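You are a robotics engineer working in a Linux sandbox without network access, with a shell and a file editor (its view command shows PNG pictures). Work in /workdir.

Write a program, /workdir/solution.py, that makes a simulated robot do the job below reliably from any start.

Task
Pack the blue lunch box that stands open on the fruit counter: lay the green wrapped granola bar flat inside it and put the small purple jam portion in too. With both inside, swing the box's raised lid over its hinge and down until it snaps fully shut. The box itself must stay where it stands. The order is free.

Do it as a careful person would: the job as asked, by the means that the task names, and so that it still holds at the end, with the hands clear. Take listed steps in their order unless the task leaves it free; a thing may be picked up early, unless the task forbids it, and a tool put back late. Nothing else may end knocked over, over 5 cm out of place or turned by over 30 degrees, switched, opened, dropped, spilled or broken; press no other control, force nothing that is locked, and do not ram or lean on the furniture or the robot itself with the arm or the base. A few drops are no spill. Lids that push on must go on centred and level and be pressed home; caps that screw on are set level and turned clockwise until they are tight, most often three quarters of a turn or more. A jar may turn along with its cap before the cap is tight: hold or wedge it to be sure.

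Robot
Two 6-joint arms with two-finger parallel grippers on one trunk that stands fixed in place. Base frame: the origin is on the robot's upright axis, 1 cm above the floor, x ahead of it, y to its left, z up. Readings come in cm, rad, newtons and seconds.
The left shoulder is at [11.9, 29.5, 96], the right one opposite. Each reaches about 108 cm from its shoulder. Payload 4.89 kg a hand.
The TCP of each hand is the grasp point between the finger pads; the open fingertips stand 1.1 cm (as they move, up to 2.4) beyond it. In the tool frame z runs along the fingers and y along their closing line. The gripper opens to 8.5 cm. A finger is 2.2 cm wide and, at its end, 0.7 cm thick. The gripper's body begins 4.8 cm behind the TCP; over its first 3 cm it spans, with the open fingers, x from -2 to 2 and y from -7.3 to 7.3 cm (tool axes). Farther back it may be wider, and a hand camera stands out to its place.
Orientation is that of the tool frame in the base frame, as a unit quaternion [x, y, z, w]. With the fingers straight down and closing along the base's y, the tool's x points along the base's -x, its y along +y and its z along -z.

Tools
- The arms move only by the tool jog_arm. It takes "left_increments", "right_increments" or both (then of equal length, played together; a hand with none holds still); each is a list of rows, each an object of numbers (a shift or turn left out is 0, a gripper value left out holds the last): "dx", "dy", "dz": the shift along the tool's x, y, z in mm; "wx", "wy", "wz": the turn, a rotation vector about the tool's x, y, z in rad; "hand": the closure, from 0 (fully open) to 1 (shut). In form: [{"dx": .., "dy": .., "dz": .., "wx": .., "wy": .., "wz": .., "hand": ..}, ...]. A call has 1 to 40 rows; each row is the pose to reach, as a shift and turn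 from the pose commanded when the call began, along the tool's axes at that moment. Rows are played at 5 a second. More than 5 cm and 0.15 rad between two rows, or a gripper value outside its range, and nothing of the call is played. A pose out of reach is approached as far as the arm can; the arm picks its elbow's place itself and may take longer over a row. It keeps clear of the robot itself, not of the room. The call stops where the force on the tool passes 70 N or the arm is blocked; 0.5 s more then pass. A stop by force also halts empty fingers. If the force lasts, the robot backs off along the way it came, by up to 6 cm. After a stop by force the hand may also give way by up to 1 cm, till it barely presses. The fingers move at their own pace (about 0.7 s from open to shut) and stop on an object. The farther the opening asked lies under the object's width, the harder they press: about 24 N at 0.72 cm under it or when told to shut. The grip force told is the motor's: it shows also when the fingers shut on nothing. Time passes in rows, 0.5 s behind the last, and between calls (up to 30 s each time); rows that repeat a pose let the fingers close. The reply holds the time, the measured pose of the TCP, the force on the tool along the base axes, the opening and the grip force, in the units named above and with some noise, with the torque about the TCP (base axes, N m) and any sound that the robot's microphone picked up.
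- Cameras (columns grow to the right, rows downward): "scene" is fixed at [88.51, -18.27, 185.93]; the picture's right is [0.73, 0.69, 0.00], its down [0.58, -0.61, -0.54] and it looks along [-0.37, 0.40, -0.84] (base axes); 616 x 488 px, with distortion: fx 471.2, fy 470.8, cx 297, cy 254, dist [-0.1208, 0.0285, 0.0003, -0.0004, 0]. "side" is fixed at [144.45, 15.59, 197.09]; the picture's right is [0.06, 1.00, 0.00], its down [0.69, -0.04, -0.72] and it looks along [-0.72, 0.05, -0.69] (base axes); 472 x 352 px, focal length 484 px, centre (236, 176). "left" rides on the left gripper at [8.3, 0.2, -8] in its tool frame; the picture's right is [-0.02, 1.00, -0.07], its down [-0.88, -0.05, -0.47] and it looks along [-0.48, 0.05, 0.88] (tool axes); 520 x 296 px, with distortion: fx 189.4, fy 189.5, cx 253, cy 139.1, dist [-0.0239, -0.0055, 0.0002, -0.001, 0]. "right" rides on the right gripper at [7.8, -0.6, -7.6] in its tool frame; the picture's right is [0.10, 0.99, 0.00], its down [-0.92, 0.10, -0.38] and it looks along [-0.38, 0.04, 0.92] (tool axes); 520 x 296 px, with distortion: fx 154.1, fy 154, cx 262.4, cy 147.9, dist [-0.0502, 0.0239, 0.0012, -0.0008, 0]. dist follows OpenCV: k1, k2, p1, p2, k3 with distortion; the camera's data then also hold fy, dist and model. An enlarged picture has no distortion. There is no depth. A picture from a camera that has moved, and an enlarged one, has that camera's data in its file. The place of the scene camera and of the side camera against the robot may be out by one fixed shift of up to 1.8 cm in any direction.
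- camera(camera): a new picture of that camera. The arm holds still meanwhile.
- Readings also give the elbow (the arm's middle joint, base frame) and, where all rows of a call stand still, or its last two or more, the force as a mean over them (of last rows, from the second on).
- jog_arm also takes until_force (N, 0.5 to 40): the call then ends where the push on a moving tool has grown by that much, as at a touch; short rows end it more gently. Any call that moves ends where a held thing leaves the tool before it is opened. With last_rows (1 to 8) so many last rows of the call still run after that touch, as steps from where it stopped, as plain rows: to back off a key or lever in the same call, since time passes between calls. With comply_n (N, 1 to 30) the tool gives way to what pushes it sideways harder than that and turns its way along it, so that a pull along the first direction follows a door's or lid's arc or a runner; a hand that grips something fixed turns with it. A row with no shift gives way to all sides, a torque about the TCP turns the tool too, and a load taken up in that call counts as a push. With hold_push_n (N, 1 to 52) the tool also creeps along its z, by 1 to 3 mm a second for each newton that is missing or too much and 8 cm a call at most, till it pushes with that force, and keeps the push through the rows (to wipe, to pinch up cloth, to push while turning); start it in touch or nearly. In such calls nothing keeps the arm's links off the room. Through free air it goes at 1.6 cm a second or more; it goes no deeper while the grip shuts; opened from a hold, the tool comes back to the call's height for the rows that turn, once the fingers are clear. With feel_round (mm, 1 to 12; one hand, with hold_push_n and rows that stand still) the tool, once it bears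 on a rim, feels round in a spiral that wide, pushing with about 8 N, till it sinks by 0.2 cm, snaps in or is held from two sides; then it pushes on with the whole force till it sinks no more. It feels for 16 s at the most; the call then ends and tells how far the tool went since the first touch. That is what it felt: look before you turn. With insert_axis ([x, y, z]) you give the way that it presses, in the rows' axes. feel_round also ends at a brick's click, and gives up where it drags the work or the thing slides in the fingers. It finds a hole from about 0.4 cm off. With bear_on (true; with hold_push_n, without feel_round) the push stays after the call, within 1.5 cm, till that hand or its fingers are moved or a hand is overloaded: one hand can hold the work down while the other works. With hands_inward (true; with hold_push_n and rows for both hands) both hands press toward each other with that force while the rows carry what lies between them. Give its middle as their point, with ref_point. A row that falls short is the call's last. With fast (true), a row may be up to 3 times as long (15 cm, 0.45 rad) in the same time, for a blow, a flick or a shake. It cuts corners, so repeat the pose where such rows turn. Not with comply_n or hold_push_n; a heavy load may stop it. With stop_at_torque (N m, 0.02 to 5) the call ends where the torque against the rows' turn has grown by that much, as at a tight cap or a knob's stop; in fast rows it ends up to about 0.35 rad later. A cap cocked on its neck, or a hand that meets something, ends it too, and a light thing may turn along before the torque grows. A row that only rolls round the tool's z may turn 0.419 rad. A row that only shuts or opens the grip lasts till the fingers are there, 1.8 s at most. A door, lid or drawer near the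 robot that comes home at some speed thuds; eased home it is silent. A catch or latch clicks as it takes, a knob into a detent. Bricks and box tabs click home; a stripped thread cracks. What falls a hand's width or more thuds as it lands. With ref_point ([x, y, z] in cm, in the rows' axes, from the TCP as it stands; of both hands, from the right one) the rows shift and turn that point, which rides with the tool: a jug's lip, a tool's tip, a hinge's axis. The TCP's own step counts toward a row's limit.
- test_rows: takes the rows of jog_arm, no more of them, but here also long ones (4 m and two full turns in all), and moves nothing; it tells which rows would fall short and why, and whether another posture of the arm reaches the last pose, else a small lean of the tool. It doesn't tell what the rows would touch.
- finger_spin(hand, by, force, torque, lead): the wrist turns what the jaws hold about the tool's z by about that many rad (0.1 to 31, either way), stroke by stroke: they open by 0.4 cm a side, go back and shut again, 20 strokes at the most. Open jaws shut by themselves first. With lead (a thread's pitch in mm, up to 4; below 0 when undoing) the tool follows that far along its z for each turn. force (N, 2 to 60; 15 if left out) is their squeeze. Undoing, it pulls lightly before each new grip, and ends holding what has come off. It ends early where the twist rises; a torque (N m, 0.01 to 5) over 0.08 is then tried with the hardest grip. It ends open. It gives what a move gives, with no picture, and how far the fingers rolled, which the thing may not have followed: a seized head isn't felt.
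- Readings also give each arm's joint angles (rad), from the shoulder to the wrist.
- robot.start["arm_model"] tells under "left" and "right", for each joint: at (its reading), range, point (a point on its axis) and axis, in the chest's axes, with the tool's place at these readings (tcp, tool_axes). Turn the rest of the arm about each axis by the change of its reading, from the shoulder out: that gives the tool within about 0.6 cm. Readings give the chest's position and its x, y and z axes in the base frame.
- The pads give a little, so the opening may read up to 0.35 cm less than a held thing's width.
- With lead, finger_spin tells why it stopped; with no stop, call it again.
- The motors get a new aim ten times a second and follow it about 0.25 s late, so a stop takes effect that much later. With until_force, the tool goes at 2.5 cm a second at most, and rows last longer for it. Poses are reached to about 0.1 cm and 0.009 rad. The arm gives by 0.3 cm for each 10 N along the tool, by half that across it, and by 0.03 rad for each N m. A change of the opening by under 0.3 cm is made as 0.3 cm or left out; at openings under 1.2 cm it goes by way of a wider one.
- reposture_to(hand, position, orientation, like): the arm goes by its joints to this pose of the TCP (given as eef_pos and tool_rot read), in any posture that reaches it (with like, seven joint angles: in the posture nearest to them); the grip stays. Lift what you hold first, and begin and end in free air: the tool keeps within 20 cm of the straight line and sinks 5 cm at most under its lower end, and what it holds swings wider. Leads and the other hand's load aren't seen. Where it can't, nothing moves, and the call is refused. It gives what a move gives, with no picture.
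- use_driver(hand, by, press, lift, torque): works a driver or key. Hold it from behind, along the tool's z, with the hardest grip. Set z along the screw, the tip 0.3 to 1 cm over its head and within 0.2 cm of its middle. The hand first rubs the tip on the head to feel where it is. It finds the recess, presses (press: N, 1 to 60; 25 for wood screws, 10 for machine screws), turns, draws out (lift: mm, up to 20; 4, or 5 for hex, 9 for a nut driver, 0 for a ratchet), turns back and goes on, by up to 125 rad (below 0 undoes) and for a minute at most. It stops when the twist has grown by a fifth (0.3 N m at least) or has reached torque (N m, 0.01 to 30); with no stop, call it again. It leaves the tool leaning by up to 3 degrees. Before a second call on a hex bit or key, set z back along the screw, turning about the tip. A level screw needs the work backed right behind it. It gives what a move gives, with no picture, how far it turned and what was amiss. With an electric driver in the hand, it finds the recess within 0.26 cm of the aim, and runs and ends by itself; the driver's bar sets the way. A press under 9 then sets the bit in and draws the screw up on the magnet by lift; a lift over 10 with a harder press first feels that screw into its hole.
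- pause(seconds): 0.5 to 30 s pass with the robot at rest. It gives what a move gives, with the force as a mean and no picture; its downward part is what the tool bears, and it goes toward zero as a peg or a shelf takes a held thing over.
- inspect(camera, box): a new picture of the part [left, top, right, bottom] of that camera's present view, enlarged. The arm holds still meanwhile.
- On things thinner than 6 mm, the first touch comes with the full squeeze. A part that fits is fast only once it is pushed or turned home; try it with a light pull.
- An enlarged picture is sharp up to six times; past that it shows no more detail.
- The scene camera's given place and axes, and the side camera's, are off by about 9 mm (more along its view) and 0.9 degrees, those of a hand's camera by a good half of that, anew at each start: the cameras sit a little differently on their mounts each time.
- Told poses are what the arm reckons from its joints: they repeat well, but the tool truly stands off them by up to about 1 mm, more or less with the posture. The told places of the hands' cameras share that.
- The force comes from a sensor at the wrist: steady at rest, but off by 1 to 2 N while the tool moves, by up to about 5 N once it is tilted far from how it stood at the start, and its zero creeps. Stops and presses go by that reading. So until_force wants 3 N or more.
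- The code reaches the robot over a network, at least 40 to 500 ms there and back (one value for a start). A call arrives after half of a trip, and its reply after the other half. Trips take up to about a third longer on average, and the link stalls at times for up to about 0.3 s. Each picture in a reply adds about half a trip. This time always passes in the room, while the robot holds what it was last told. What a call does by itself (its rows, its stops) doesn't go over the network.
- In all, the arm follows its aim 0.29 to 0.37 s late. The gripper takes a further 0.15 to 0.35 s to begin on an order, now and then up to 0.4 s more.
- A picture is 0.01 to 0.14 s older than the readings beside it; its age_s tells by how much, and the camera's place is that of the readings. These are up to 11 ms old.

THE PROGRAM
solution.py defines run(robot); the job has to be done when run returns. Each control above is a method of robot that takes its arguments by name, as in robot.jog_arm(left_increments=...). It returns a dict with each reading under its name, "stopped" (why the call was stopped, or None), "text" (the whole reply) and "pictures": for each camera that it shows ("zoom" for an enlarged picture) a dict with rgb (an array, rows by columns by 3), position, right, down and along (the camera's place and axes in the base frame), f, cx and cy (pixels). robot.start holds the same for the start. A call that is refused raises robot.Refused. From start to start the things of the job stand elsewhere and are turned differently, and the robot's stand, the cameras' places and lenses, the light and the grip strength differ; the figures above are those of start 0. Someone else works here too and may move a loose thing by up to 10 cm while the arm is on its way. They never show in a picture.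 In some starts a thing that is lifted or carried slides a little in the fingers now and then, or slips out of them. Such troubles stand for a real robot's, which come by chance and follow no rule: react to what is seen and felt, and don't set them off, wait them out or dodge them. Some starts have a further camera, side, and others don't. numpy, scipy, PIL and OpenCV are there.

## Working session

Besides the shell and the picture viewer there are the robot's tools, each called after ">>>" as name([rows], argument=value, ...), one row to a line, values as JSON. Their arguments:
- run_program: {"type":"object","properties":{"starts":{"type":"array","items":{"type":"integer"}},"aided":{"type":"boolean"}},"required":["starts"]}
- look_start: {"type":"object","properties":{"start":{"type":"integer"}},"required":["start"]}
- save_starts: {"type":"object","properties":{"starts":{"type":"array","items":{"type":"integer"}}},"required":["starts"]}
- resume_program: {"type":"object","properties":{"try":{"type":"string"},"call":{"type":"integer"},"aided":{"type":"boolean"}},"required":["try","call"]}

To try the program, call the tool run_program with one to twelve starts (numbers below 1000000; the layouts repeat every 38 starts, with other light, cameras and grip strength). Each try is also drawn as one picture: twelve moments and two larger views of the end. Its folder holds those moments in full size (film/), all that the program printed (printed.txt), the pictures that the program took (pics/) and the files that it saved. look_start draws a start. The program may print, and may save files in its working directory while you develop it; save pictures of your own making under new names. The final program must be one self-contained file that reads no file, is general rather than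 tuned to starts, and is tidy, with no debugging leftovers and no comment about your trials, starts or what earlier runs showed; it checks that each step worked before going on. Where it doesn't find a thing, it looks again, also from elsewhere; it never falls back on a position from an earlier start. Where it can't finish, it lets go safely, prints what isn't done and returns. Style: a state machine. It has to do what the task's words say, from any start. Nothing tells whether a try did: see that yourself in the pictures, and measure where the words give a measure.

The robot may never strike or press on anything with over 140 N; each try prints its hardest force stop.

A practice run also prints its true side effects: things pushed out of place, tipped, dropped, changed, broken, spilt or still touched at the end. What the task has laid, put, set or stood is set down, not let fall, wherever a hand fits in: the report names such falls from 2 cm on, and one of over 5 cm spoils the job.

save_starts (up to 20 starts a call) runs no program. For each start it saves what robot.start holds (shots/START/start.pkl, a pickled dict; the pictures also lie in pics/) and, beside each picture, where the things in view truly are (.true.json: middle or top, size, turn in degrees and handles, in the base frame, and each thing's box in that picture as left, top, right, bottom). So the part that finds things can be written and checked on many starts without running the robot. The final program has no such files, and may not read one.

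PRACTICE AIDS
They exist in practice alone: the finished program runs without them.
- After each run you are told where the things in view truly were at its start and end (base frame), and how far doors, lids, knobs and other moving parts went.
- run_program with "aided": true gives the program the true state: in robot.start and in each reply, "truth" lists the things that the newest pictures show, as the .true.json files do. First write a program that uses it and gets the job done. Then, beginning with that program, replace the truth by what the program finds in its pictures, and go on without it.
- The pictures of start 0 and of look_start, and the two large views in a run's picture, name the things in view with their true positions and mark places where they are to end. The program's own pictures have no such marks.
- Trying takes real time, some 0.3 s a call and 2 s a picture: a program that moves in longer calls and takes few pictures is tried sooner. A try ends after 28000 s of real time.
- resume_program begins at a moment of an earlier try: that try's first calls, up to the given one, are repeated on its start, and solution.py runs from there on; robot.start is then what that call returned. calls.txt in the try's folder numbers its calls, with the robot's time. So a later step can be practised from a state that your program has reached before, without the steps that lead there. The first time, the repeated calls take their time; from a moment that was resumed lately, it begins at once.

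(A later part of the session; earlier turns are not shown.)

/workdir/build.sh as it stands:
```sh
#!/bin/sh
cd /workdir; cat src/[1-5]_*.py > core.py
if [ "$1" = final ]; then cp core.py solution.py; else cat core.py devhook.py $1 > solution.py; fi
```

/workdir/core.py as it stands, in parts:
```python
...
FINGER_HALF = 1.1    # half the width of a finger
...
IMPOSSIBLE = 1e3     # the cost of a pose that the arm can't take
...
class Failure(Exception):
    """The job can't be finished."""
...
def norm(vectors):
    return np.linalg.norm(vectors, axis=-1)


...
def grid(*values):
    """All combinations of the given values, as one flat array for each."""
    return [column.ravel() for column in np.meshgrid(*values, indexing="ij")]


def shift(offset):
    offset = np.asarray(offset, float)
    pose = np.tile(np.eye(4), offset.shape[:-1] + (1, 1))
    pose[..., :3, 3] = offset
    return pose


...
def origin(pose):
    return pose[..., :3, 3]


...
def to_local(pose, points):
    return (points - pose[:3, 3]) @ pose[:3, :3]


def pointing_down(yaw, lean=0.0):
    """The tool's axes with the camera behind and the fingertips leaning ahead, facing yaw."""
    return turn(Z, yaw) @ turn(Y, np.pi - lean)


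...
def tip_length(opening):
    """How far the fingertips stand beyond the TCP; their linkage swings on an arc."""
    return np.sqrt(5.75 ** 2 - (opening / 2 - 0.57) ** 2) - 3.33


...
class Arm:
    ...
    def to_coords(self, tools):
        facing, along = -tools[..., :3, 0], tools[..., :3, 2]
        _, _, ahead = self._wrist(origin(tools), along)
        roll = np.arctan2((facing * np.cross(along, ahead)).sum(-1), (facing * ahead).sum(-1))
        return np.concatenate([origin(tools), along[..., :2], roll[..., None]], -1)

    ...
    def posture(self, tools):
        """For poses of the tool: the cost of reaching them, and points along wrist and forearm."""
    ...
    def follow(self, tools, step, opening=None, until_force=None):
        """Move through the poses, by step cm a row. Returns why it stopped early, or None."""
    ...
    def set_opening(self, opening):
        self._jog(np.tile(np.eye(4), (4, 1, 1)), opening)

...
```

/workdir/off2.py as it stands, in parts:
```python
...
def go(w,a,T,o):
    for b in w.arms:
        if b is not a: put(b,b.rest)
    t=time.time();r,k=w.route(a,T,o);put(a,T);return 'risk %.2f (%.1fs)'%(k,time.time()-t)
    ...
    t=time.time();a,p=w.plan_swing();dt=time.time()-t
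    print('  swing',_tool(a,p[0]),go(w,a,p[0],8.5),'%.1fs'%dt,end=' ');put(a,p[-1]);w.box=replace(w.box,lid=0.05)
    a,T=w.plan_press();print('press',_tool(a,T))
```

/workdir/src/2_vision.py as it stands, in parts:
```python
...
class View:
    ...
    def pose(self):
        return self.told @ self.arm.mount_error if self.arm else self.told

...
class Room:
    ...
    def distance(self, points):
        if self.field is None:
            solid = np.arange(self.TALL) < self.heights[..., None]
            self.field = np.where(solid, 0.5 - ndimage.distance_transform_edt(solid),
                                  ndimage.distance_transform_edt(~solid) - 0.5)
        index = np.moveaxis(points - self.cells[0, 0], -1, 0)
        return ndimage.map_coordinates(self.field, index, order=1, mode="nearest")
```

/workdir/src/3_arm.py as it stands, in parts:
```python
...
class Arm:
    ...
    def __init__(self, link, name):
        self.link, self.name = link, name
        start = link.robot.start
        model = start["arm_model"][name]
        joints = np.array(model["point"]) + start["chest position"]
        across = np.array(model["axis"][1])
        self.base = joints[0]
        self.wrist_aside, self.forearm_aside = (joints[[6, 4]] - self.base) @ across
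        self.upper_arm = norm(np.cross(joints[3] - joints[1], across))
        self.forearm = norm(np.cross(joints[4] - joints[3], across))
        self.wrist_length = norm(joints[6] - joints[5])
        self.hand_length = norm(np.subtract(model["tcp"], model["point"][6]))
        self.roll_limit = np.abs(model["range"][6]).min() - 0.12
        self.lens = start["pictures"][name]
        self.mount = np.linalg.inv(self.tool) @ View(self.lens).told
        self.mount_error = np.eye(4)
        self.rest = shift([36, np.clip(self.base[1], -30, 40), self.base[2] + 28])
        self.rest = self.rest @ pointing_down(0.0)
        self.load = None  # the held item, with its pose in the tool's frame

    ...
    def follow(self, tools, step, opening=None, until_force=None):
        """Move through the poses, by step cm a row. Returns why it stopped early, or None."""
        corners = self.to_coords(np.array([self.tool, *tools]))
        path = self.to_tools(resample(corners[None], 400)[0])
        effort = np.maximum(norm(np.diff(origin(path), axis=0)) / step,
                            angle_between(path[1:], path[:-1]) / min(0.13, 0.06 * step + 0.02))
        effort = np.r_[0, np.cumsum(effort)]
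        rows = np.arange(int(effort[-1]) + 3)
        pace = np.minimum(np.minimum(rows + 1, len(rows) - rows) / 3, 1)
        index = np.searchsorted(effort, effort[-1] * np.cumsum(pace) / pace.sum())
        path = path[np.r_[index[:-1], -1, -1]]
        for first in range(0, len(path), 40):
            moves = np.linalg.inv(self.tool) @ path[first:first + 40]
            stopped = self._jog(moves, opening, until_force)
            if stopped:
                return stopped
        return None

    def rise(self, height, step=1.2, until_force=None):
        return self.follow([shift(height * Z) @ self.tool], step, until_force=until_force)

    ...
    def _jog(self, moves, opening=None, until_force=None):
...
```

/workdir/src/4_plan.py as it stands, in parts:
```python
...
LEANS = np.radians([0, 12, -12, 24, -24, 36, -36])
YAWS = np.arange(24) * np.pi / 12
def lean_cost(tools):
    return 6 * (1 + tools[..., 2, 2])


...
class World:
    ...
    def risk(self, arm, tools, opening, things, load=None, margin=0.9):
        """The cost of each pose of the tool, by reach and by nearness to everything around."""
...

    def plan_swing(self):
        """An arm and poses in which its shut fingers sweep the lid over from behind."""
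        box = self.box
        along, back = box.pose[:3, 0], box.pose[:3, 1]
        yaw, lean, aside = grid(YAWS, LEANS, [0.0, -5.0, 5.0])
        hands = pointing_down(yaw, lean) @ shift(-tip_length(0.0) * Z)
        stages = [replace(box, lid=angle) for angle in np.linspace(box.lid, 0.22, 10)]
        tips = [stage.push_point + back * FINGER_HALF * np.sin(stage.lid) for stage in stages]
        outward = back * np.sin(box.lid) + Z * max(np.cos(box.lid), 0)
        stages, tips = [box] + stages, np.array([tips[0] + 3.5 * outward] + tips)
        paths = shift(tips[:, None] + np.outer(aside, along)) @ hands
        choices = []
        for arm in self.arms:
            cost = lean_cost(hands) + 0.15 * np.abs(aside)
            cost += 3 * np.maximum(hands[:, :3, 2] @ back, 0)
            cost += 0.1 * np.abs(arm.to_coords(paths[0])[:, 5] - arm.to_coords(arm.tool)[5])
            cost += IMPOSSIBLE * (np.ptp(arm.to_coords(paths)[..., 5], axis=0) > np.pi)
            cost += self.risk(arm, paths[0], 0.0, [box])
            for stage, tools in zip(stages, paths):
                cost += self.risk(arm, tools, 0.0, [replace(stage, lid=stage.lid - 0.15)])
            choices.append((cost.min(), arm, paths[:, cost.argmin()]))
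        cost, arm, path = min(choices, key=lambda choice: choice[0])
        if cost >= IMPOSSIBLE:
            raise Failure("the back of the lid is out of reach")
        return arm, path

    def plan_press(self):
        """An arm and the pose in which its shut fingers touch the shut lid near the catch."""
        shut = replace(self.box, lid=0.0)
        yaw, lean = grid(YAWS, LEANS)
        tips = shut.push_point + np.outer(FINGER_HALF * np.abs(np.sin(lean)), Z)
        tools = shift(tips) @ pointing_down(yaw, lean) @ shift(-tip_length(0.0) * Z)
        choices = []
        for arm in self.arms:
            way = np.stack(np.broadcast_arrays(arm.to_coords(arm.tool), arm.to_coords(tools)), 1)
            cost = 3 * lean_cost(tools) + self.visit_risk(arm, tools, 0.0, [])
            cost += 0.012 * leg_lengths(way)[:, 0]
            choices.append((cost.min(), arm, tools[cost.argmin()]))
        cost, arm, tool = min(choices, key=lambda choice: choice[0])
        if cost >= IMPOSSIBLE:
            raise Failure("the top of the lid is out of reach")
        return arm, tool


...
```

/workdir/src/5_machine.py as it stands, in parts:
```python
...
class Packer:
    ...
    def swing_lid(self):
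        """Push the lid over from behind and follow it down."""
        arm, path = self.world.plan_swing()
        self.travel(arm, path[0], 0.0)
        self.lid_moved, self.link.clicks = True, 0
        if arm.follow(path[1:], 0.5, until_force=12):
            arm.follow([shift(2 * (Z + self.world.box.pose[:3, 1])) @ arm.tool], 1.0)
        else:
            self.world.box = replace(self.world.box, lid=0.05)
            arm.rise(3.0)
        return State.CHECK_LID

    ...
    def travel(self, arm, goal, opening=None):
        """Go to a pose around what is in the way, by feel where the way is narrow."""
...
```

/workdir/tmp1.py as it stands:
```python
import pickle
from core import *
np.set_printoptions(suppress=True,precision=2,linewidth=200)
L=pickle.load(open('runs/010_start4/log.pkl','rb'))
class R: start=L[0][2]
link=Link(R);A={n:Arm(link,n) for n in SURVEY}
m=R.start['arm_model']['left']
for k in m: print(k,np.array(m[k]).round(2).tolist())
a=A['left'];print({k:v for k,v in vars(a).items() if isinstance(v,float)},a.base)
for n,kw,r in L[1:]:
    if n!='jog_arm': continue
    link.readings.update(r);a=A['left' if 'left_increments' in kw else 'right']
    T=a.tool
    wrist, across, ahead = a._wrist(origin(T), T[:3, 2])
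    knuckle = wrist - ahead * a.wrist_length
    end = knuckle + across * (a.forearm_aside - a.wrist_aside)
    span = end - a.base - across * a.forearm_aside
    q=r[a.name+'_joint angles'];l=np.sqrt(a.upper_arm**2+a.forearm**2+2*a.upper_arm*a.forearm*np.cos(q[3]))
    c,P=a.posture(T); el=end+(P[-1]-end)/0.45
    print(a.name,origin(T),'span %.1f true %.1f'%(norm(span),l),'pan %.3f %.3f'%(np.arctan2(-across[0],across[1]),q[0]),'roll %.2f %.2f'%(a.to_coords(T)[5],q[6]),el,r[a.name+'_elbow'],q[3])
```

```bash
cd /workdir && sed -i 's/^for k in m: .*/print({k:m[k] for k in list(m)[4:]})/' tmp1.py && python3 tmp1.py
```

```text
{'slides': [False, False, False, False, False, False, False], 'tcp': [42.04, 21.92, 31.98], 'tool_axes': [[-1.0, -0.0007, 0.0005], [-0.0007, 1.0, 0.0001], [-0.0005, 0.0001, -1.0]]}
{'wrist_aside': np.float64(-13.401919000000001), 'forearm_aside': np.float64(-0.6973580000000017), 'upper_arm': np.float64(42.497938005545), 'forearm': np.float64(39.20360012641413), 'wrist_length': np.float64(14.147741869287824), 'hand_length': np.float64(14.200003521126323), 'roll_limit': np.float64(2.93433)} [ 5.99 41.99 96.02]
left [ 36.06  39.95 124.01] span 44.1 true 54.9 pan 0.394 -0.394 roll 0.40 -0.40 [-17.25  31.58 130.05] [-11.7, 33.89, 133.84] 1.669
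right [ 35.97 -30.02 124.  ] span 44.8 true 55.6 pan -0.050 -0.052 roll -0.05 -0.05 [-17.39 -40.15 131.47] [-11.51, -40.39, 134.71] 1.646
right [ 41.03 -39.98 126.05] span 40.4 true 50.7 pan -0.378 -0.424 roll -0.27 -0.32 [-17.42 -31.95 130.04] [-15.2, -31.71, 131.4] 1.805
right [ 46.04 -20.   126.  ] span 48.1 true 58.2 pan 0.278 0.335 roll 0.68 0.74 [ -5.68 -44.61 136.81] [-2.52, -44.19, 137.6] 1.557
right [ 57.94 -10.   122.03] span 60.1 true 70.1 pan 0.392 0.433 roll 1.43 1.48 [ 11.72 -38.89 138.02] [16.3, -36.5, 136.88] 1.08
right [ 64.06  -5.01 120.08] span 64.1 true 73.1 pan 0.379 0.384 roll 0.38 0.38 [ 18.08 -36.44 136.39] [21.88, -34.82, 134.81] 0.927
right [ 57.99  -8.03 120.03] span 57.4 true 66.2 pan 0.336 0.316 roll -0.70 -0.72 [ 11.17 -39.46 138.13] [13.49, -38.8, 137.71] 1.253
right [ 36.   -30.   123.91] span 44.7 true 55.5 pan -0.049 -0.054 roll -0.05 -0.06 [-17.43 -40.16 131.44] [-11.6, -40.42, 134.7] 1.651
left [ 45.92  50.09 126.1 ] span 44.0 true 53.9 pan 0.607 -0.672 roll 0.58 -0.64 [ -9.52  30.37 133.85] [-7.2, 30.58, 134.71] 1.702
left [ 62.03  41.95 120.99] span 54.5 true 64.2 pan 0.243 -0.244 roll 0.07 -0.07 [  6.31  41.35 138.52] [9.6, 42.19, 138.31] 1.335
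left [ 65.99  48.1  121.07] span 58.2 true 67.7 pan 0.368 -0.398 roll 1.41 -1.44 [ 10.52  42.99 138.27] [14.11, 44.6, 137.6] 1.19
left [ 64.01  20.   121.01] span 59.1 true 68.5 pan -0.148 0.152 roll -0.14 0.15 [ 12.16  40.36 138.04] [15.8, 39.8, 137.29] 1.152
left [ 60.06   9.92 121.02] span 60.8 true 70.6 pan -0.379 0.419 roll -1.42 1.46 [ 13.48  38.26 137.69] [17.8, 36.02, 136.39] 1.054
left [ 35.71  39.81 124.06] span 44.0 true 54.8 pan 0.394 -0.394 roll 0.39 -0.39 [-17.61  31.43 129.76] [-11.99, 33.8, 133.61] 1.672
left [ 79.8    0.08 104.94] span 73.9 true 81.6 pan -0.362 0.365 roll 1.04 -1.04 [ 34.95  30.29 124.85] [41.3, 27.8, 115.01] 0.089
left [ 78.42   1.29 106.67] span 72.7 true 80.7 pan -0.354 0.358 roll 1.05 -1.04 [ 33.32  31.15 126.71] [38.5, 29.1, 120.1] 0.319
left [ 78.67  -1.13 106.75] span 73.8 true 81.7 pan -0.379 0.380 roll 1.45 -1.45 [ 34.09  30.06 125.59] [41.01, 27.21, 115.11] 0.047
left [ 78.49   0.9  107.72] span 73.1 true 81.0 pan -0.357 0.360 roll 1.47 -1.47 [ 33.28  31.08 126.73] [38.89, 28.92, 119.41] 0.257
left [ 35.94  39.94 123.97] span 44.0 true 54.8 pan 0.393 -0.391 roll 0.39 -0.39 [-17.4   31.53 129.93] [-11.8, 33.91, 133.69] 1.672
right [ 80.55  -8.67 105.5 ] span 67.1 true 72.9 pan 0.224 0.199 roll 2.34 2.32 [ 31.75 -35.43 129.18] [32.11, -36.0, 129.09] 0.935
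right [ 78.54  -0.48 104.44] span 68.4 true 73.9 pan 0.331 0.309 roll 2.44 2.42 [ 32.55 -32.14 127.71] [32.79, -32.72, 127.59] 0.88
right [ 35.99 -29.94 124.07] span 44.9 true 55.8 pan -0.042 -0.044 roll -0.04 -0.04 [-17.26 -40.33 131.56] [-11.41, -40.59, 134.81] 1.641
left [ 80.43   1.37 106.65] span 74.0 true 81.6 pan -0.340 0.340 roll 0.85 -0.85 [ 34.71  31.09 125.4 ] [41.39, 28.79, 115.51] 0.073
left [ 78.94   2.63 108.23] span 72.7 true 80.6 pan -0.332 0.332 roll 0.86 -0.86 [ 33.    31.95 127.27] [38.39, 30.09, 120.8] 0.323
left [ 79.08  -0.47 107.79] span 73.9 true 81.7 pan -0.366 0.365 roll 1.36 -1.36 [ 33.97  30.53 125.89] [40.9, 27.9, 115.79] 0.061
left [ 78.96   1.57 109.07] span 73.4 true 81.2 pan -0.343 0.342 roll 1.38 -1.38 [ 33.16  31.56 127.  ] [39.29, 29.4, 119.22] 0.213
left [ 35.95  39.88 124.17] span 44.2 true 54.9 pan 0.390 -0.389 roll 0.39 -0.39 [-17.42  31.62 129.95] [-11.79, 33.88, 133.7] 1.669
```

```bash
cd /workdir && python3 - <<'EOF'
p='src/3_arm.py'; s=open(p).read()
s=s.replace('''        self.wrist_length = norm(joints[6] - joints[5])
        self.hand_length = norm(np.subtract(model["tcp"], model["point"][6]))
''','''        self.wrist_length = abs((joints[6] - joints[4]) @ model["axis"][5])
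        self.hand_length = abs(np.subtract(model["tcp"], model["point"][5]) @ model["axis"][6])
''')
s=s.replace("(joints[[6, 4]] - self.base) @ across","(joints[[5, 4]] - self.base) @ across")
open(p,'w').write(s)
EOF
./build.sh; python3 tmp1.py | cut -c1-170 | sed -n '2,16p'; python3 off.py > /dev/null; python3 off2.py
```

```text
{'wrist_aside': np.float64(-13.396468000000002), 'forearm_aside': np.float64(-0.6973580000000017), 'upper_arm': np.float64(42.497938005545), 'forearm': np.float64(39.2036
left [ 36.06  39.95 124.01] span 54.9 true 54.9 pan 0.394 -0.394 roll 0.40 -0.40 [-11.67  33.9  133.83] [-11.7, 33.89, 133.84] 1.669
right [ 35.97 -30.02 124.  ] span 55.6 true 55.6 pan -0.052 -0.052 roll -0.05 -0.05 [-11.49 -40.39 134.73] [-11.51, -40.39, 134.71] 1.646
right [ 41.03 -39.98 126.05] span 50.7 true 50.7 pan -0.424 -0.424 roll -0.32 -0.32 [-15.22 -31.66 131.37] [-15.2, -31.71, 131.4] 1.805
right [ 46.04 -20.   126.  ] span 58.2 true 58.2 pan 0.335 0.335 roll 0.74 0.74 [ -2.51 -44.23 137.61] [-2.52, -44.19, 137.6] 1.557
right [ 57.94 -10.   122.03] span 70.1 true 70.1 pan 0.434 0.433 roll 1.48 1.48 [ 16.28 -36.47 136.89] [16.3, -36.5, 136.88] 1.08
right [ 64.06  -5.01 120.08] span 73.1 true 73.1 pan 0.384 0.384 roll 0.38 0.38 [ 21.93 -34.82 134.76] [21.88, -34.82, 134.81] 0.927
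right [ 57.99  -8.03 120.03] span 66.3 true 66.2 pan 0.317 0.316 roll -0.72 -0.72 [ 13.57 -38.79 137.72] [13.49, -38.8, 137.71] 1.253
right [ 36.   -30.   123.91] span 55.5 true 55.5 pan -0.052 -0.054 roll -0.06 -0.06 [-11.59 -40.4  134.69] [-11.6, -40.42, 134.7] 1.651
left [ 45.92  50.09 126.1 ] span 53.9 true 53.9 pan 0.670 -0.672 roll 0.64 -0.64 [ -7.27  30.59 134.76] [-7.2, 30.58, 134.71] 1.702
left [ 62.03  41.95 120.99] span 64.2 true 64.2 pan 0.245 -0.244 roll 0.07 -0.07 [  9.66  42.19 138.36] [9.6, 42.19, 138.31] 1.335
left [ 65.99  48.1  121.07] span 67.7 true 67.7 pan 0.398 -0.398 roll 1.44 -1.44 [ 14.11  44.64 137.66] [14.11, 44.6, 137.6] 1.19
left [ 64.01  20.   121.01] span 68.5 true 68.5 pan -0.151 0.152 roll -0.15 0.15 [ 15.85  39.78 137.3 ] [15.8, 39.8, 137.29] 1.152
left [ 60.06   9.92 121.02] span 70.6 true 70.6 pan -0.420 0.419 roll -1.46 1.46 [ 17.82  35.94 136.39] [17.8, 36.02, 136.39] 1.054
left [ 35.71  39.81 124.06] span 54.8 true 54.8 pan 0.394 -0.394 roll 0.39 -0.39 [-12.04  33.75 133.62] [-11.99, 33.8, 133.61] 1.672
== 0
  gra left [73.3 -6.8 94.8] lean 0 roll 24 c 0.0 risk 0.00 (0.0s) -> [63.2 43.8 95.2] lean 0 roll 16 c 0.8 risk 0.01 (0.4s) loc [-2.3 -0.5] plan 0.6s view True 0.0s
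  jam left [70.2 25.6 94.8] lean 0 roll -3 c 0.0 risk 0.00 (0.0s) -> [67.1 48.6 95.2] lean 0 roll -89 c 0.8 risk 0.03 (0.3s) loc [2.8 2.9] plan 0.3s view True 0.0s
  swing left [ 60.   61.9 109.3] lean 12 roll -66 risk 0.03 (0.3s) 0.1s press left [ 66.4  41.2 102.3] lean 0 roll -93
== 2
  gra right [ 83.8 -24.2  97.1] lean 24 roll -83 c 0.0 risk 0.00 (0.0s) ->  [71.  25.6 97.5] lean 24 roll 129 c 1.2 risk 0.23 (0.4s) loc [-1.8 -1. ] plan 0.6s view True 0.0s
  jam left [74.1 -9.4 97. ] lean 12 roll 2 c 0.0 risk 0.00 (0.4s) -> [66.4 31.4 97.4] lean 12 roll -164 c 0.7 risk 0.00 (0.4s) loc [4.3 2.5] plan 0.3s view True 0.0s
  swing left [ 52.5  23.4 111.4] lean 12 roll -23 risk 0.00 (0.4s) 0.1s press left [ 73.6  28.9 104.3] lean 0 roll -15
== 3
  gra right [ 86.2 -40.7  95.6] lean 36 roll 80 c 1.6 risk 0.65 (0.3s) ->  [77.1  9.8 96. ] lean 36 roll -85 c 0.8 risk 0.65 (0.4s) loc [2.6 0.6] plan 0.6s view True 0.0s
  jam left [ 64.8 -26.7  95.4] lean 12 roll 4 c 0.1 risk 0.06 (0.4s) -> [71.9 18.7 95.8] lean 12 roll -142 c 0.9 risk 0.06 (0.3s) loc [-6.6 -0.5] plan 0.4s view True 0.0s
  swing left [ 89.1  26.8 110.1] lean 36 roll -79 risk 17.86 (0.3s) 0.1s press left [ 71.3  11.3 103.1] lean 0 roll -89
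== 4
  gra left [83.9 -1.3 96.5] lean 24 roll 72 c 0.0 risk 0.01 (0.3s) -> [80.5 15.8 96.9] lean 24 roll 62 c 0.5 risk 0.01 (0.4s) loc [-2.3 -0.6] plan 0.6s view True 0.0s
  jam left [ 64.3 -22.   96.4] lean 12 roll 7 c 0.0 risk 0.00 (0.3s) -> [78.4 24.  96.8] lean 12 roll -132 c 1.0 risk 0.00 (0.3s) loc [7.  1.1] plan 0.3s view True 0.0s
  swing left [ 61.5  15.5 111.9] lean 12 roll -30 risk 0.00 (0.3s) 0.1s press left [ 84.4  17.7 104.3] lean 0 roll -23
== 8
  gra left [ 70.  -12.2  96.4] lean 12 roll 3 c 0.0 risk 0.00 (0.0s) -> [75.  10.9 96.8] lean 12 roll -36 c 0.9 risk 0.00 (0.4s) loc [-1.6 -0.9] plan 0.6s view True 0.0s
  jam left [ 57.4 -24.4  96.3] lean 12 roll 2 c 0.0 risk 0.00 (0.0s) -> [77.6 16.8 96.7] lean 12 roll -126 c 1.1 risk 0.00 (0.3s) loc [3.8 2.5] plan 0.3s view True 0.0s
  swing left [ 65.8  26.1 109.8] lean 12 roll -119 risk 0.00 (0.3s) 0.1s press left [ 78.4   9.7 103.2] lean 0 roll -134
== 11
  gra left [ 76.4 -30.2  96.8] lean 36 roll -9 c 0.5 risk 0.29 (0.3s) -> [80.5 21.5 97.2] lean 36 roll -105 c 1.0 risk 0.29 (0.4s) loc [-0.9  1. ] plan 0.7s view True 0.0s
  jam left [74.8 -0.8 96.5] lean 0 roll -7 c 0.0 risk 0.00 (0.0s) -> [85.7 25.4 96.9] lean 0 roll 19 c 0.8 risk 0.04 (0.3s) loc [ 3.4 -2.8] plan 0.3s view True 0.0s
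  swing left [ 65.7  29.6 110.6] lean 12 roll 17 risk 0.04 (0.4s) 0.2s press left [ 85.4  21.8 103.8] lean 0 roll 10
== 18
  gra right [ 83.  -42.   97.1] lean 24 roll -53 c 0.0 risk 0.00 (0.0s) ->  [70.8 29.7 97.5] lean 24 roll -18 c 1.8 risk 0.31 (0.4s) loc [-1.8 -0.5] plan 0.6s view True 0.0s
  jam left [66.9 13.4 97. ] lean 12 roll 1 c 0.0 risk 0.00 (0.5s) -> [69.7 36.8 97.4] lean 12 roll -147 c 0.9 risk 0.00 (0.4s) loc [4.1 2.8] plan 0.4s view True 0.0s
  swing left [ 54.1  36.6 111.3] lean 12 roll -153 risk 0.00 (0.4s) 0.1s press left [ 75.1  31.2 104.3] lean 0 roll -163
== 19
  gra left [ 72.1 -26.8  96.5] lean 24 roll 21 c 0.1 risk 0.09 (0.4s) -> [81.5 16.4 96.9] lean 24 roll -81 c 0.8 risk 0.09 (0.4s) loc [-2. -1.] plan 0.6s view True 0.0s
  jam left [75.8 -9.1 96.3] lean 12 roll 3 c 0.0 risk 0.00 (0.0s) -> [79.3 23.5 96.7] lean 12 roll -150 c 0.7 risk 0.00 (0.4s) loc [4.2 2.4] plan 0.3s view True 0.0s
  swing left [ 63.4  21.4 110.8] lean 12 roll -156 risk 0.08 (0.4s) 0.2s press left [ 85.   18.8 103.7] lean 0 roll -157
== 25
  gra left [73.  -3.6 96.3] lean 0 roll -20 c 0.0 risk 0.00 (0.0s) -> [73.9 50.  96.7] lean 0 roll 11 c 0.8 risk 0.03 (0.4s) loc [-2.5  0. ] plan 0.7s view True 0.0s
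  jam left [69.5  8.8 96.4] lean 12 roll -2 c 0.0 risk 0.00 (0.3s) -> [65.4 52.5 96.8] lean 12 roll 59 c 0.9 risk 0.00 (0.3s) loc [ 6.5 -1. ] plan 0.3s view True 0.0s
  swing left [ 67.9  32.5 111.3] lean 12 roll 104 risk 0.00 (0.3s) 0.1s press left [ 72.2  54.6 104. ] lean 0 roll 127
== 28
  gra right [ 76.9 -26.   97. ] lean 12 roll 55 c 0.0 risk 1.65 (0.3s) ->  [65.3 12.8 97.4] lean 12 roll 74 c 0.6 risk 0.00 (0.4s) loc [-1.1 -0.5] plan 0.6s view True 0.0s
  jam right [81.4 -9.7 97. ] lean 12 roll -1 c 0.0 risk 0.00 (0.0s) ->  [71.3 14.3 97.4] lean 12 roll -25 c 0.6 risk 0.01 (0.3s) loc [3.8 3.2] plan 0.3s view True 0.0s
  swing left [ 72.8  30.  111.9] lean 12 roll 111 risk 0.00 (0.3s) 0.1s press left [ 65.5   8.7 104.6] lean 0 roll 87
== 30
  gra left [96.6  6.3 96.6] lean 36 roll 37 c 0.1 risk 0.01 (0.3s) -> [78.  20.3 97. ] lean 36 roll 139 c 0.7 risk 0.02 (0.3s) loc [2.1 1. ] plan 0.5s view True 0.0s
  jam right [ 88.7 -20.2  96.5] lean 12 roll 6 c 0.0 risk 0.00 (0.0s) ->  [75.5 10.8 96.9] lean 12 roll -39 c 1.2 risk 0.00 (0.3s) loc [-6.1 -0.9] plan 0.3s view True 0.0s
  swing left [ 61.4  24.  110.4] lean 12 roll 27 risk 0.00 (0.0s) 0.1s press left [ 80.8  15.4 103.6] lean 0 roll 20
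== 36
  gra right [ 64.2 -43.9  95.6] lean 24 roll -24 c 0.1 risk 0.06 (0.4s) ->  [64.4 -2.2 96. ] lean 24 roll -142 c 0.9 risk 0.06 (0.4s) loc [1.7 1. ] plan 0.6s view True 0.0s
  jam right [ 86.8 -15.3  95.5] lean 12 roll -6 c 5.7 risk 1.05 (0.3s) ->  [69.9  2.1 95.9] lean 12 roll 113 c 0.8 risk 1.05 (0.3s) loc [-3.4 -2.8] plan 0.3s view True 0.0s
  swing right [ 68.6 -18.8 109.6] lean 12 roll 94 risk 0.00 (0.3s) 0.1s press right [ 66.4   2.7 102.7] lean 0 roll 116
```

```bash
cd /workdir && python3 - <<'EOF'
p='src/2_vision.py'; s=open(p).read()
s=s.replace('''        return ndimage.map_coordinates(self.field, index, order=1, mode="nearest")
''','''        before_map = np.maximum(-index[0], 0)
        return ndimage.map_coordinates(self.field, index, order=1, mode="nearest") + before_map
''')
open(p,'w').write(s)
p='src/4_plan.py'; s=open(p).read()
old=s[s.index('    def plan_swing(self):'):s.index('    def plan_press(self):')]
new='''    def plan_swing(self):
        """An arm and poses in which its shut fingers get behind the lid and sweep it over.

        They come in over the lid's top edge or around one of its ends.
        """
        box = self.box
        along, back = box.pose[:3, 0], box.pose[:3, 1]
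        stages = [replace(box, lid=angle) for angle in np.linspace(box.lid, 0.22, 10)]
        tips = [stage.push_point + back * FINGER_HALF * np.sin(stage.lid) for stage in stages]
        behind = tips[0] + 3.5 * (back * np.sin(box.lid) + Z * max(np.cos(box.lid), 0))
        yaw, lean, aside, around = grid(YAWS, LEANS, [0.0, -6.0, 6.0], [False, True])
        hands = pointing_down(yaw, lean) @ shift(-tip_length(0.0) * Z)
        paths = shift(np.array([behind, behind] + tips)[:, None] + np.outer(aside, along)) @ hands
        paths[0] = shift(np.where(around[:, None], 1.5 * np.outer(aside, along), 7 * Z)) @ paths[0]
        lids = [box, box] + [replace(stage, lid=stage.lid - 0.15) for stage in stages]
        choices = []
        for arm in self.arms:
            rolls = arm.to_coords(paths)[..., 5]
            cost = lean_cost(hands) + 0.15 * np.abs(aside) + IMPOSSIBLE * (around & (aside == 0))
            cost += 3 * np.maximum(hands[:, :3, 2] @ back, 0)
            cost += 0.1 * np.abs(rolls[0] - arm.to_coords(arm.tool)[5])
            cost += IMPOSSIBLE * (np.ptp(rolls, axis=0) > np.pi)
            cost += sum(self.risk(arm, tools, 0.0, [lid]) for lid, tools in zip(lids, paths))
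            choices.append((cost.min(), arm, paths[:, cost.argmin()]))
        cost, arm, path = min(choices, key=lambda choice: choice[0])
        if cost >= IMPOSSIBLE:
            raise Failure("the back of the lid is out of reach")
        return arm, path

'''
s=s.replace(old,new)
open(p,'w').write(s)
p='src/5_machine.py'; s=open(p).read()
s=s.replace('''        self.travel(arm, path[0], 0.0)
        self.lid_moved, self.link.clicks = True, 0
        if arm.follow(path[1:], 0.5, until_force=12):''','''        arm.set_opening(0.0)
        self.travel(arm, path[0])
        self.lid_moved, self.link.clicks = True, 0
        if arm.follow(path[1:], 0.5, until_force=12):''')
open(p,'w').write(s)
p='off2.py'; s=open(p).read()
s=s.replace("go(w,a,p[0],8.5)","go(w,a,p[0],0.0),w.risk(a,p[:3],0.0,[w.box]).round(1),a.posture(p)[0].max().round(2),to_local(w.box.pose,origin(p[:2])).round(1).tolist()")
open(p,'w').write(s)
EOF
./build.sh; python3 off2.py | grep -A0 -E "swing|==" | paste - - | cut -c1-200
```

```text
== 0	--
  swing left [ 60.   61.9 116.3] lean 12 roll -66 risk 0.03 (0.3s) [ 0.   0.  16.7] 0.0 [[0.0, 17.7, 23.9], [0.0, 17.7, 16.9]] 0.2s press left [ 66.4  41.2 102.3] lean 0 roll -93	== 2
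--	  swing left [ 52.5  23.4 118.4] lean 12 roll -23 risk 0.00 (0.3s) [ 0.   0.  16.9] 0.0 [[-0.0, 17.8, 23.9], [-0.0, 17.8, 16.9]] 0.2s press left [ 73.6  28.9 104.3] lean 0 roll -15
== 3	--
  swing left [ 84.8  35.9 110.1] lean 36 roll -71 risk 0.00 (0.3s) [ 0.   0.7 17.3] 0.12 [[-16.3, 18.6, 17.1], [-7.3, 18.6, 17.1]] 0.2s press left [ 71.3  11.3 103.1] lean 0 roll -89	== 4
--	  swing left [ 61.5  15.5 118.9] lean 12 roll -30 risk 0.00 (0.3s) [ 0.  0. 17.] 0.0 [[-0.1, 18.6, 25.0], [-0.1, 18.6, 18.0]] 0.2s press left [ 84.4  17.7 104.3] lean 0 roll -23
== 8	--
  swing left [ 65.8  26.1 116.8] lean 12 roll -119 risk 0.00 (0.3s) [ 0.  0. 16.] 0.0 [[0.1, 16.9, 23.0], [0.1, 16.9, 16.0]] 0.2s press left [ 78.4   9.7 103.2] lean 0 roll -134	== 11
--	  swing left [ 65.7  29.6 117.6] lean 12 roll 17 risk 0.04 (0.3s) [ 0.   0.  16.5] 0.0 [[-0.1, 17.3, 23.4], [-0.1, 17.3, 16.4]] 0.2s press left [ 85.4  21.8 103.8] lean 0 roll 10
== 18	--
  swing left [ 54.1  36.6 118.3] lean 12 roll -153 risk 0.00 (0.3s) [ 0.   0.  17.1] 0.0 [[0.0, 17.7, 23.8], [0.0, 17.7, 16.8]] 0.3s press left [ 75.1  31.2 104.3] lean 0 roll -163	== 19
--	  swing left [ 63.4  21.4 117.8] lean 12 roll -156 risk 0.00 (0.5s) [ 0.   0.  17.9] 0.0 [[0.2, 17.8, 24.0], [0.2, 17.8, 17.0]] 0.4s press left [ 85.   18.8 103.7] lean 0 roll -157
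== 25	--
  swing left [ 67.9  32.5 118.3] lean 12 roll 104 risk 0.00 (0.4s) [ 0.   0.  17.9] 0.0 [[0.0, 18.3, 24.5], [0.0, 18.3, 17.5]] 0.3s press left [ 72.2  54.6 104. ] lean 0 roll 127	== 28
--	  swing left [ 72.8  30.  118.9] lean 12 roll 111 risk 0.00 (0.0s) [ 0.   0.  17.5] 0.0 [[-0.0, 18.3, 24.5], [-0.0, 18.3, 17.5]] 0.2s press left [ 65.5   8.7 104.6] lean 0 roll 87
== 30	--
  swing left [ 61.4  24.  117.4] lean 12 roll 27 risk 0.00 (0.0s) [ 0.   0.  16.8] 0.0 [[0.1, 17.3, 23.4], [0.1, 17.3, 16.4]] 0.3s press left [ 80.8  15.4 103.6] lean 0 roll 20	== 36
--	  swing right [ 68.6 -18.8 116.6] lean 12 roll 94 risk 0.00 (0.3s) [ 0.   0.  17.9] 0.0 [[0.1, 17.7, 23.6], [0.1, 17.7, 16.6]] 0.2s press right [ 66.4   2.7 102.7] lean 0 roll 116
```

```bash
cd /workdir && python3 - <<'EOF'
p='src/3_arm.py'; s=open(p).read()
s=s.replace('''            if stopped:
                return stopped
        return None
''','''            if stopped:
                return stopped
        if step > 1.5:
            self._jog(np.eye(4)[None])  # a fast move has to settle before the pose is read
        return None
''')
open(p,'w').write(s)
EOF
./build.sh
cat > lg.sh <<'EOF'
#!/bin/sh
# brief log of a run: lg.sh runs/011_start3
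for d in "$@"; do echo "== $d"; grep -E "^ +(lower|open|!!|SHORT|call)|risk ([1-9]|0\.[5-9])|Error|Traceback" $d/log.txt | sed -e 's/^ *//' -e 's/ via .* risk/ risk/' | cut -c1-160 | tr '\n' ';'; echo; done
EOF
chmod +x lg.sh
```

```text
(no output)
```

>>> run_program(starts=[3,4,18,35,36,24], aided=true)

```text
start 3: the program ran to its end; ended at 344 s after 159 calls; force stops 0; side effects: none; picture: runs/011_start3/film.png
truly, at the start (base frame, cm): granola bar middle [86.6, -42.3, 93.6], turned -81.0 degrees; lunch box top [75.2, 13.1, 93.2], turned -64.0 degrees; jam portion middle [64.9, -26.9, 93.7], turned -99.0 degrees; lunch box lid middle [85.7, 18.2, 104.3], turned to 105.0 degrees (shut 0.0, open 105.0)
truly, at the end (base frame, cm): granola bar middle [76.2, 10.9, 94.0], turned -82.0 degrees; lunch box top [75.2, 13.1, 93.2], turned -64.0 degrees; jam portion middle [71.5, 18.5, 94.2], turned 91.0 degrees; lunch box lid middle [74.9, 12.9, 99.8], turned to -0.0 degrees (shut 0.0, open 105.0)
truly, parts that move: lunch box lid turns from 0 (shut) to 105 (open) degrees: 105 at the start, -0 to 105 on the way, -0 at the end; fork lever slides from 0 (shut) to 18 (open) mm: -0 at the start, -0 to -0 on the way, -0 at the end; spoon lever slides from 0 (shut) to 18 (open) mm: -0 at the start, -0 to -0 on the way, -0 at the end; cutlery drawer slides from 0 (shut) to 360 (open) mm: 0 at the start, 0 to 0 on the way, 0 at the end; bowl drawer slides from 0 (shut) to 360 (open) mm: 0 at the start, 0 to 0 on the way, 0 at the end; fruit drawer slides from 0 (shut) to 360 (open) mm: 0 at the start, 0 to 0 on the way, 0 at the end
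Done: the bar and the jam are in the box, and its lid is snapped shut.
SUR CHO APP GRI LOC CHO APP GRI CAR LOC CHO APP GRI CAR LOC CHO APP GRI CAR SET LOC CHO APP GRI CAR SET LOC CHO SWI CHE PRE

start 4: the program ran to its end; ended at 236 s after 103 calls; force stops 0; side effects: none; picture: runs/011_start4/film.png
truly, at the start (base frame, cm): granola bar middle [83.8, -2.1, 94.4], turned -88.0 degrees; lunch box top [80.1, 17.4, 94.0], turned 95.0 degrees; jam portion middle [64.4, -22.2, 94.5], turned 84.0 degrees; lunch box lid middle [68.1, 16.3, 105.4], turned to 105.0 degrees (shut 0.0, open 105.0)
truly, at the end (base frame, cm): granola bar middle [80.8, 15.4, 94.9], turned -67.0 degrees; lunch box top [80.1, 17.4, 94.0], turned 95.0 degrees; jam portion middle [83.2, 22.3, 94.9], turned -150.0 degrees; lunch box lid middle [80.4, 17.4, 100.8], turned to -0.0 degrees (shut 0.0, open 105.0)
truly, parts that move: lunch box lid turns from 0 (shut) to 105 (open) degrees: 105 at the start, -0 to 105 on the way, -0 at the end; spoon lever slides from 0 (shut) to 18 (open) mm: -0 at the start, -0 to -0 on the way, -0 at the end; fork lever slides from 0 (shut) to 18 (open) mm: -0 at the start, -0 to -0 on the way, -0 at the end; cutlery drawer slides from 0 (shut) to 360 (open) mm: 0 at the start, 0 to 0 on the way, 0 at the end; bowl drawer slides from 0 (shut) to 360 (open) mm: 0 at the start, 0 to 0 on the way, 0 at the end
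Done: the bar and the jam are in the box, and its lid is snapped shut.
SUR CHO APP GRI CAR SET LOC CHO APP GRI CAR SET LOC CHO SWI CHE PRE

start 18: the program ran to its end; ended at 233 s after 104 calls; force stops 0; side effects: none; picture: runs/011_start18/film.png
truly, at the start (base frame, cm): granola bar middle [83.7, -41.3, 95.2], turned -141.0 degrees; lunch box top [71.3, 32.2, 94.8], turned 76.0 degrees; jam portion middle [67.1, 13.3, 95.3], turned -122.0 degrees; lunch box lid middle [60.5, 35.0, 105.3], turned to 105.0 degrees (shut 0.0, open 105.0); lunch box middle [71.3, 32.2, 96.5], turned 76.0 degrees
truly, at the end (base frame, cm): granola bar middle [71.3, 30.2, 95.6], turned -122.0 degrees; lunch box top [71.3, 32.2, 94.8], turned 76.0 degrees; jam portion middle [69.6, 36.9, 95.7], turned 42.0 degrees; lunch box lid middle [71.5, 32.2, 101.0], turned to -0.0 degrees (shut 0.0, open 105.0)
truly, parts that move: lunch box lid turns from 0 (shut) to 105 (open) degrees: 105 at the start, -0 to 105 on the way, -0 at the end; spoon lever slides from 0 (shut) to 18 (open) mm: -0 at the start, -0 to -0 on the way, -0 at the end; fork lever slides from 0 (shut) to 18 (open) mm: -0 at the start, -0 to -0 on the way, -0 at the end; cutlery drawer slides from 0 (shut) to 360 (open) mm: 0 at the start, 0 to 0 on the way, 0 at the end; fruit drawer slides from 0 (shut) to 360 (open) mm: 0 at the start, 0 to 0 on the way, 0 at the end; bowl drawer slides from 0 (shut) to 360 (open) mm: 0 at the start, 0 to 0 on the way, 0 at the end
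Done: the bar and the jam are in the box, and its lid is snapped shut.
SUR CHO APP GRI CAR SET LOC CHO APP GRI CAR SET LOC CHO SWI CHE PRE

start 35: the program ran to its end; ended at 233 s after 106 calls; force stops 0; side effects: none; picture: runs/011_start35/film.png
truly, at the start (base frame, cm): granola bar middle [70.6, -35.3, 94.1], turned -178.0 degrees; lunch box top [73.6, 20.6, 93.7], turned 173.0 degrees; jam portion middle [80.3, 1.3, 94.2], turned 79.0 degrees; lunch box lid middle [72.2, 9.1, 104.7], turned to 105.0 degrees (shut 0.0, open 105.0)
truly, at the end (base frame, cm): granola bar middle [71.3, 21.4, 94.5], turned 11.0 degrees; lunch box top [73.6, 20.6, 93.7], turned 173.0 degrees; jam portion middle [76.8, 17.3, 94.6], turned -48.0 degrees; lunch box lid middle [73.6, 20.9, 100.3], turned to -0.0 degrees (shut 0.0, open 105.0)
truly, parts that move: lunch box lid turns from 0 (shut) to 105 (open) degrees: 105 at the start, -0 to 105 on the way, -0 at the end; cutlery drawer slides from 0 (shut) to 360 (open) mm: 0 at the start, 0 to 0 on the way, 0 at the end; spoon lever slides from 0 (shut) to 18 (open) mm: -0 at the start, -0 to -0 on the way, -0 at the end; bowl drawer slides from 0 (shut) to 360 (open) mm: 0 at the start, 0 to 0 on the way, 0 at the end; fruit drawer slides from 0 (shut) to 360 (open) mm: 0 at the start, 0 to 0 on the way, 0 at the end
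Done: the bar and the jam are in the box, and its lid is snapped shut.
SUR CHO APP GRI CAR SET LOC CHO APP GRI CAR SET LOC CHO SWI CHE PRE

start 36: the program ran to its end; ended at 288 s after 106 calls; force stops 0; side effects: none; picture: runs/011_start36/film.png
truly, at the start (base frame, cm): granola bar middle [63.5, -44.3, 93.7], turned -166.0 degrees; lunch box top [66.8, -1.3, 93.2], turned -174.0 degrees; jam portion middle [87.0, -15.3, 93.8], turned -73.0 degrees; lunch box lid middle [68.0, -12.3, 103.7], turned to 105.0 degrees (shut 0.0, open 105.0); lunch box middle [66.8, -1.3, 95.0], turned -174.0 degrees
truly, at the end (base frame, cm): granola bar middle [64.9, -2.3, 94.1], turned 168.0 degrees; lunch box top [66.8, -1.3, 93.2], turned -174.0 degrees; jam portion middle [69.9, 2.1, 94.2], turned 169.0 degrees; lunch box lid middle [66.8, -1.0, 99.5], turned to -0.0 degrees (shut 0.0, open 105.0)
truly, parts that move: lunch box lid turns from 0 (shut) to 105 (open) degrees: 105 at the start, -0 to 105 on the way, -0 at the end; cutlery drawer slides from 0 (shut) to 360 (open) mm: 0 at the start, 0 to 0 on the way, 0 at the end; fork lever slides from 0 (shut) to 18 (open) mm: -0 at the start, -0 to -0 on the way, -0 at the end; spoon lever slides from 0 (shut) to 18 (open) mm: -0 at the start, -0 to -0 on the way, -0 at the end; bowl drawer slides from 0 (shut) to 360 (open) mm: 0 at the start, 0 to 0 on the way, 0 at the end
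Done: the bar and the jam are in the box, and its lid is snapped shut.
SUR CHO APP GRI CAR SET LOC CHO APP GRI CAR SET LOC CHO SWI CHE PRE

start 24: the program ran to its end; ended at 236 s after 102 calls; force stops 0; side effects: none; picture: runs/011_start24/film.png
truly, at the start (base frame, cm): granola bar middle [87.2, 3.0, 95.0], turned 93.0 degrees; lunch box top [85.0, 44.9, 94.6], turned 40.0 degrees; jam portion middle [72.4, -10.4, 95.1], turned -170.0 degrees; lunch box lid middle [77.7, 53.7, 105.4], turned to 105.0 degrees (shut 0.0, open 105.0)
truly, at the end (base frame, cm): granola bar middle [82.8, 43.9, 95.4], turned -122.0 degrees; lunch box top [85.0, 45.0, 94.6], turned 40.0 degrees; jam portion middle [88.6, 44.4, 95.5], turned 170.0 degrees; lunch box lid middle [85.2, 44.7, 101.0], turned to -0.0 degrees (shut 0.0, open 105.0)
truly, parts that move: lunch box lid turns from 0 (shut) to 105 (open) degrees: 105 at the start, -0 to 105 on the way, -0 at the end; bowl drawer slides from 0 (shut) to 360 (open) mm: 0 at the start, 0 to 0 on the way, 0 at the end; fruit drawer slides from 0 (shut) to 360 (open) mm: 0 at the start, 0 to 0 on the way, 0 at the end; cutlery drawer slides from 0 (shut) to 360 (open) mm: 0 at the start, 0 to 0 on the way, 0 at the end
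Done: the bar and the jam are in the box, and its lid is snapped shut.
SUR CHO APP GRI CAR SET LOC CHO APP GRI CAR SET LOC CHO SWI CHE PRE
```

```bash
cd /workdir; ./lg.sh runs/011_*
```

```text
== runs/011_start18
lower -0.31 w 5.64 sq 0.5;open 3.82 -> 4.09 9.4;SHORT 0.27 0.006 right [ 71.1  29.8 103.2] lean 24 roll -18 for right [ 70.9  29.7 103. ] lean 24 roll -18 [0.66, 1.126, 0.0, 0.262, 1.787, 1.431, -0.311];lower -0.09 w 4.09 sq 9.4;open 5.07 -> 5.05 0.1;lower -0.34 w 5.92 sq 0.0;open 3.74 -> 4.09 9.8;lower 0.07 w 4.09 sq 9.7;open 5.29 -> 5.27 0.1;open 0.00 -> 0.0 20.5;lower 0.54 w 0.0 sq 21.9;call 99 ['heard: click'];lower 0.03 w 0.0 sq 17.1;
== runs/011_start24
lower -0.5 w 5.32 sq 0.2;open 3.46 -> 3.71 9.2;lower -0.21 w 3.71 sq 9.4;open 4.71 -> 4.76 0.0;lower -0.58 w 5.53 sq 0.3;open 3.36 -> 3.92 14.9;lower -0.22 w 3.92 sq 15.1;open 4.91 -> 4.97 0.2;open 0.00 -> 0.0 20.7;lower 0.27 w 0.0 sq 20.3;call 97 ['heard: click'];lower -0.22 w 0.0 sq 16.0;
== runs/011_start3
route right [ 86.  -39.3 101.2] lean 24 roll 79 risk 1.37;lower -0.45 w 5.25 sq 0.2;open 3.25 -> 3.6 8.6;call 46 ['stopped in row 7 (right hand): the held thing left the tool; the commanded pose is now the measured one'];open 4.50 -> 4.47 0.1;route right [ 82.8 -35.1 105.3] lean 14 roll -122 risk 1.61;route right [ 86.1 -39.4 101.2] lean 24 roll 79 risk 1.46;lower -0.47 w 5.28 sq 0.2;open 3.27 -> 3.6 7.4;route right [ 77.4   8.3 101.6] lean 24 roll -83 risk 1.01;call 63 ['stopped in row 7 (right hand): the held thing left the tool; the commanded pose is now the measured one'];open 4.52 -> 4.55 0.2;lower -0.45 w 5.25 sq 0.3;open 3.27 -> 3.6 8.2;call 81 ['stopped in row 18 (right hand): the held thing left the tool; the commanded pose is now the measured one'];open 4.52 -> 4.55 0.1;lower -0.47 w 5.25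 sq 0.3;open 3.27 -> 3.6 8.1;lower -0.31 w 3.6 sq 8.1;open 4.52 -> 4.52 0.0;SHORT 0.27 0.004 right [ 36.  -30.1 123.7] lean 0 roll -3 for right [ 36. -30. 124.] lean 0 roll -3 [-0.051, -0.428, 0.0, 1.655, 1.229, 1.571, -0.049];lower -0.52 w 6.12 sq 0.2;open 3.74 -> 4.29 10.8;lower -0.03 w 4.29 sq 11.3;open 5.29 -> 5.37 0.1;open 0.00 -> 0.0 21.8;lower 0.37 w 0.0 sq 17.6;call 154 ['heard: click'];lower -0.13 w 0.0 sq 17.0;SHORT 0.28 0.008 left [ 36.1  40.  124.2] lean 0 roll 22 for left [ 36.  40. 124.] lean 0 roll 23 [-0.389, -0.469, 0.0, 1.66, 1.187, 1.574, -0.386];
== runs/011_start35
lower -0.28 w 5.51 sq 0.4;open 3.69 -> 3.95 11.9;lower -0.12 w 3.95 sq 11.9;open 4.94 -> 4.99 0.2;route left [ 80.2   1.1 101.3] lean 12 roll -67 risk 0.86;lower -0.36 w 5.93 sq 0.1;open 3.69 -> 4.16 12.8;lower 0.08 w 4.11 sq 12.7;open 5.24 -> 5.33 0.0;open 0.00 -> 0.0 20.7;lower 0.55 w 0.0 sq 23.0;call 101 ['heard: click'];lower 0.04 w 0.0 sq 18.4;
== runs/011_start36
lower -0.41 w 5.64 sq 0.4;open 3.80 -> 4.08 5.7;open 3.50 -> 4.01 12.3;lower 0.13 w 4.01 sq 12.9;open 5.05 -> 5.03 0.2;route right [ 86.9 -15.3 100.9] lean 12 roll -22 risk 1.80;lower -0.49 w 6.05 sq 0.4;open 3.74 -> 4.25 10.1;route right [ 69.9   2.1 101.3] lean 12 roll 113 risk 1.79;lower -0.01 w 4.15 sq 8.9;open 5.29 -> 5.37 0.0;open 0.00 -> 0.0 20.3;lower 0.46 w 0.0 sq 19.2;call 101 ['heard: click'];lower -0.03 w 0.0 sq 16.9;
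== runs/011_start4
lower -0.57 w 5.63 sq 0.1;open 3.73 -> 4.0 9.0;lower -0.13 w 4.0 sq 9.4;open 4.98 -> 4.97 0.0;lower -0.55 w 5.53 sq 0.1;open 3.36 -> 3.83 15.7;lower -0.15 w 3.83 sq 15.6;open 4.91 -> 4.88 0.2;open 0.00 -> 0.0 35.3;lower 0.32 w 0.0 sq 31.9;call 98 ['heard: click'];lower -0.21 w 0.0 sq 33.8;
```

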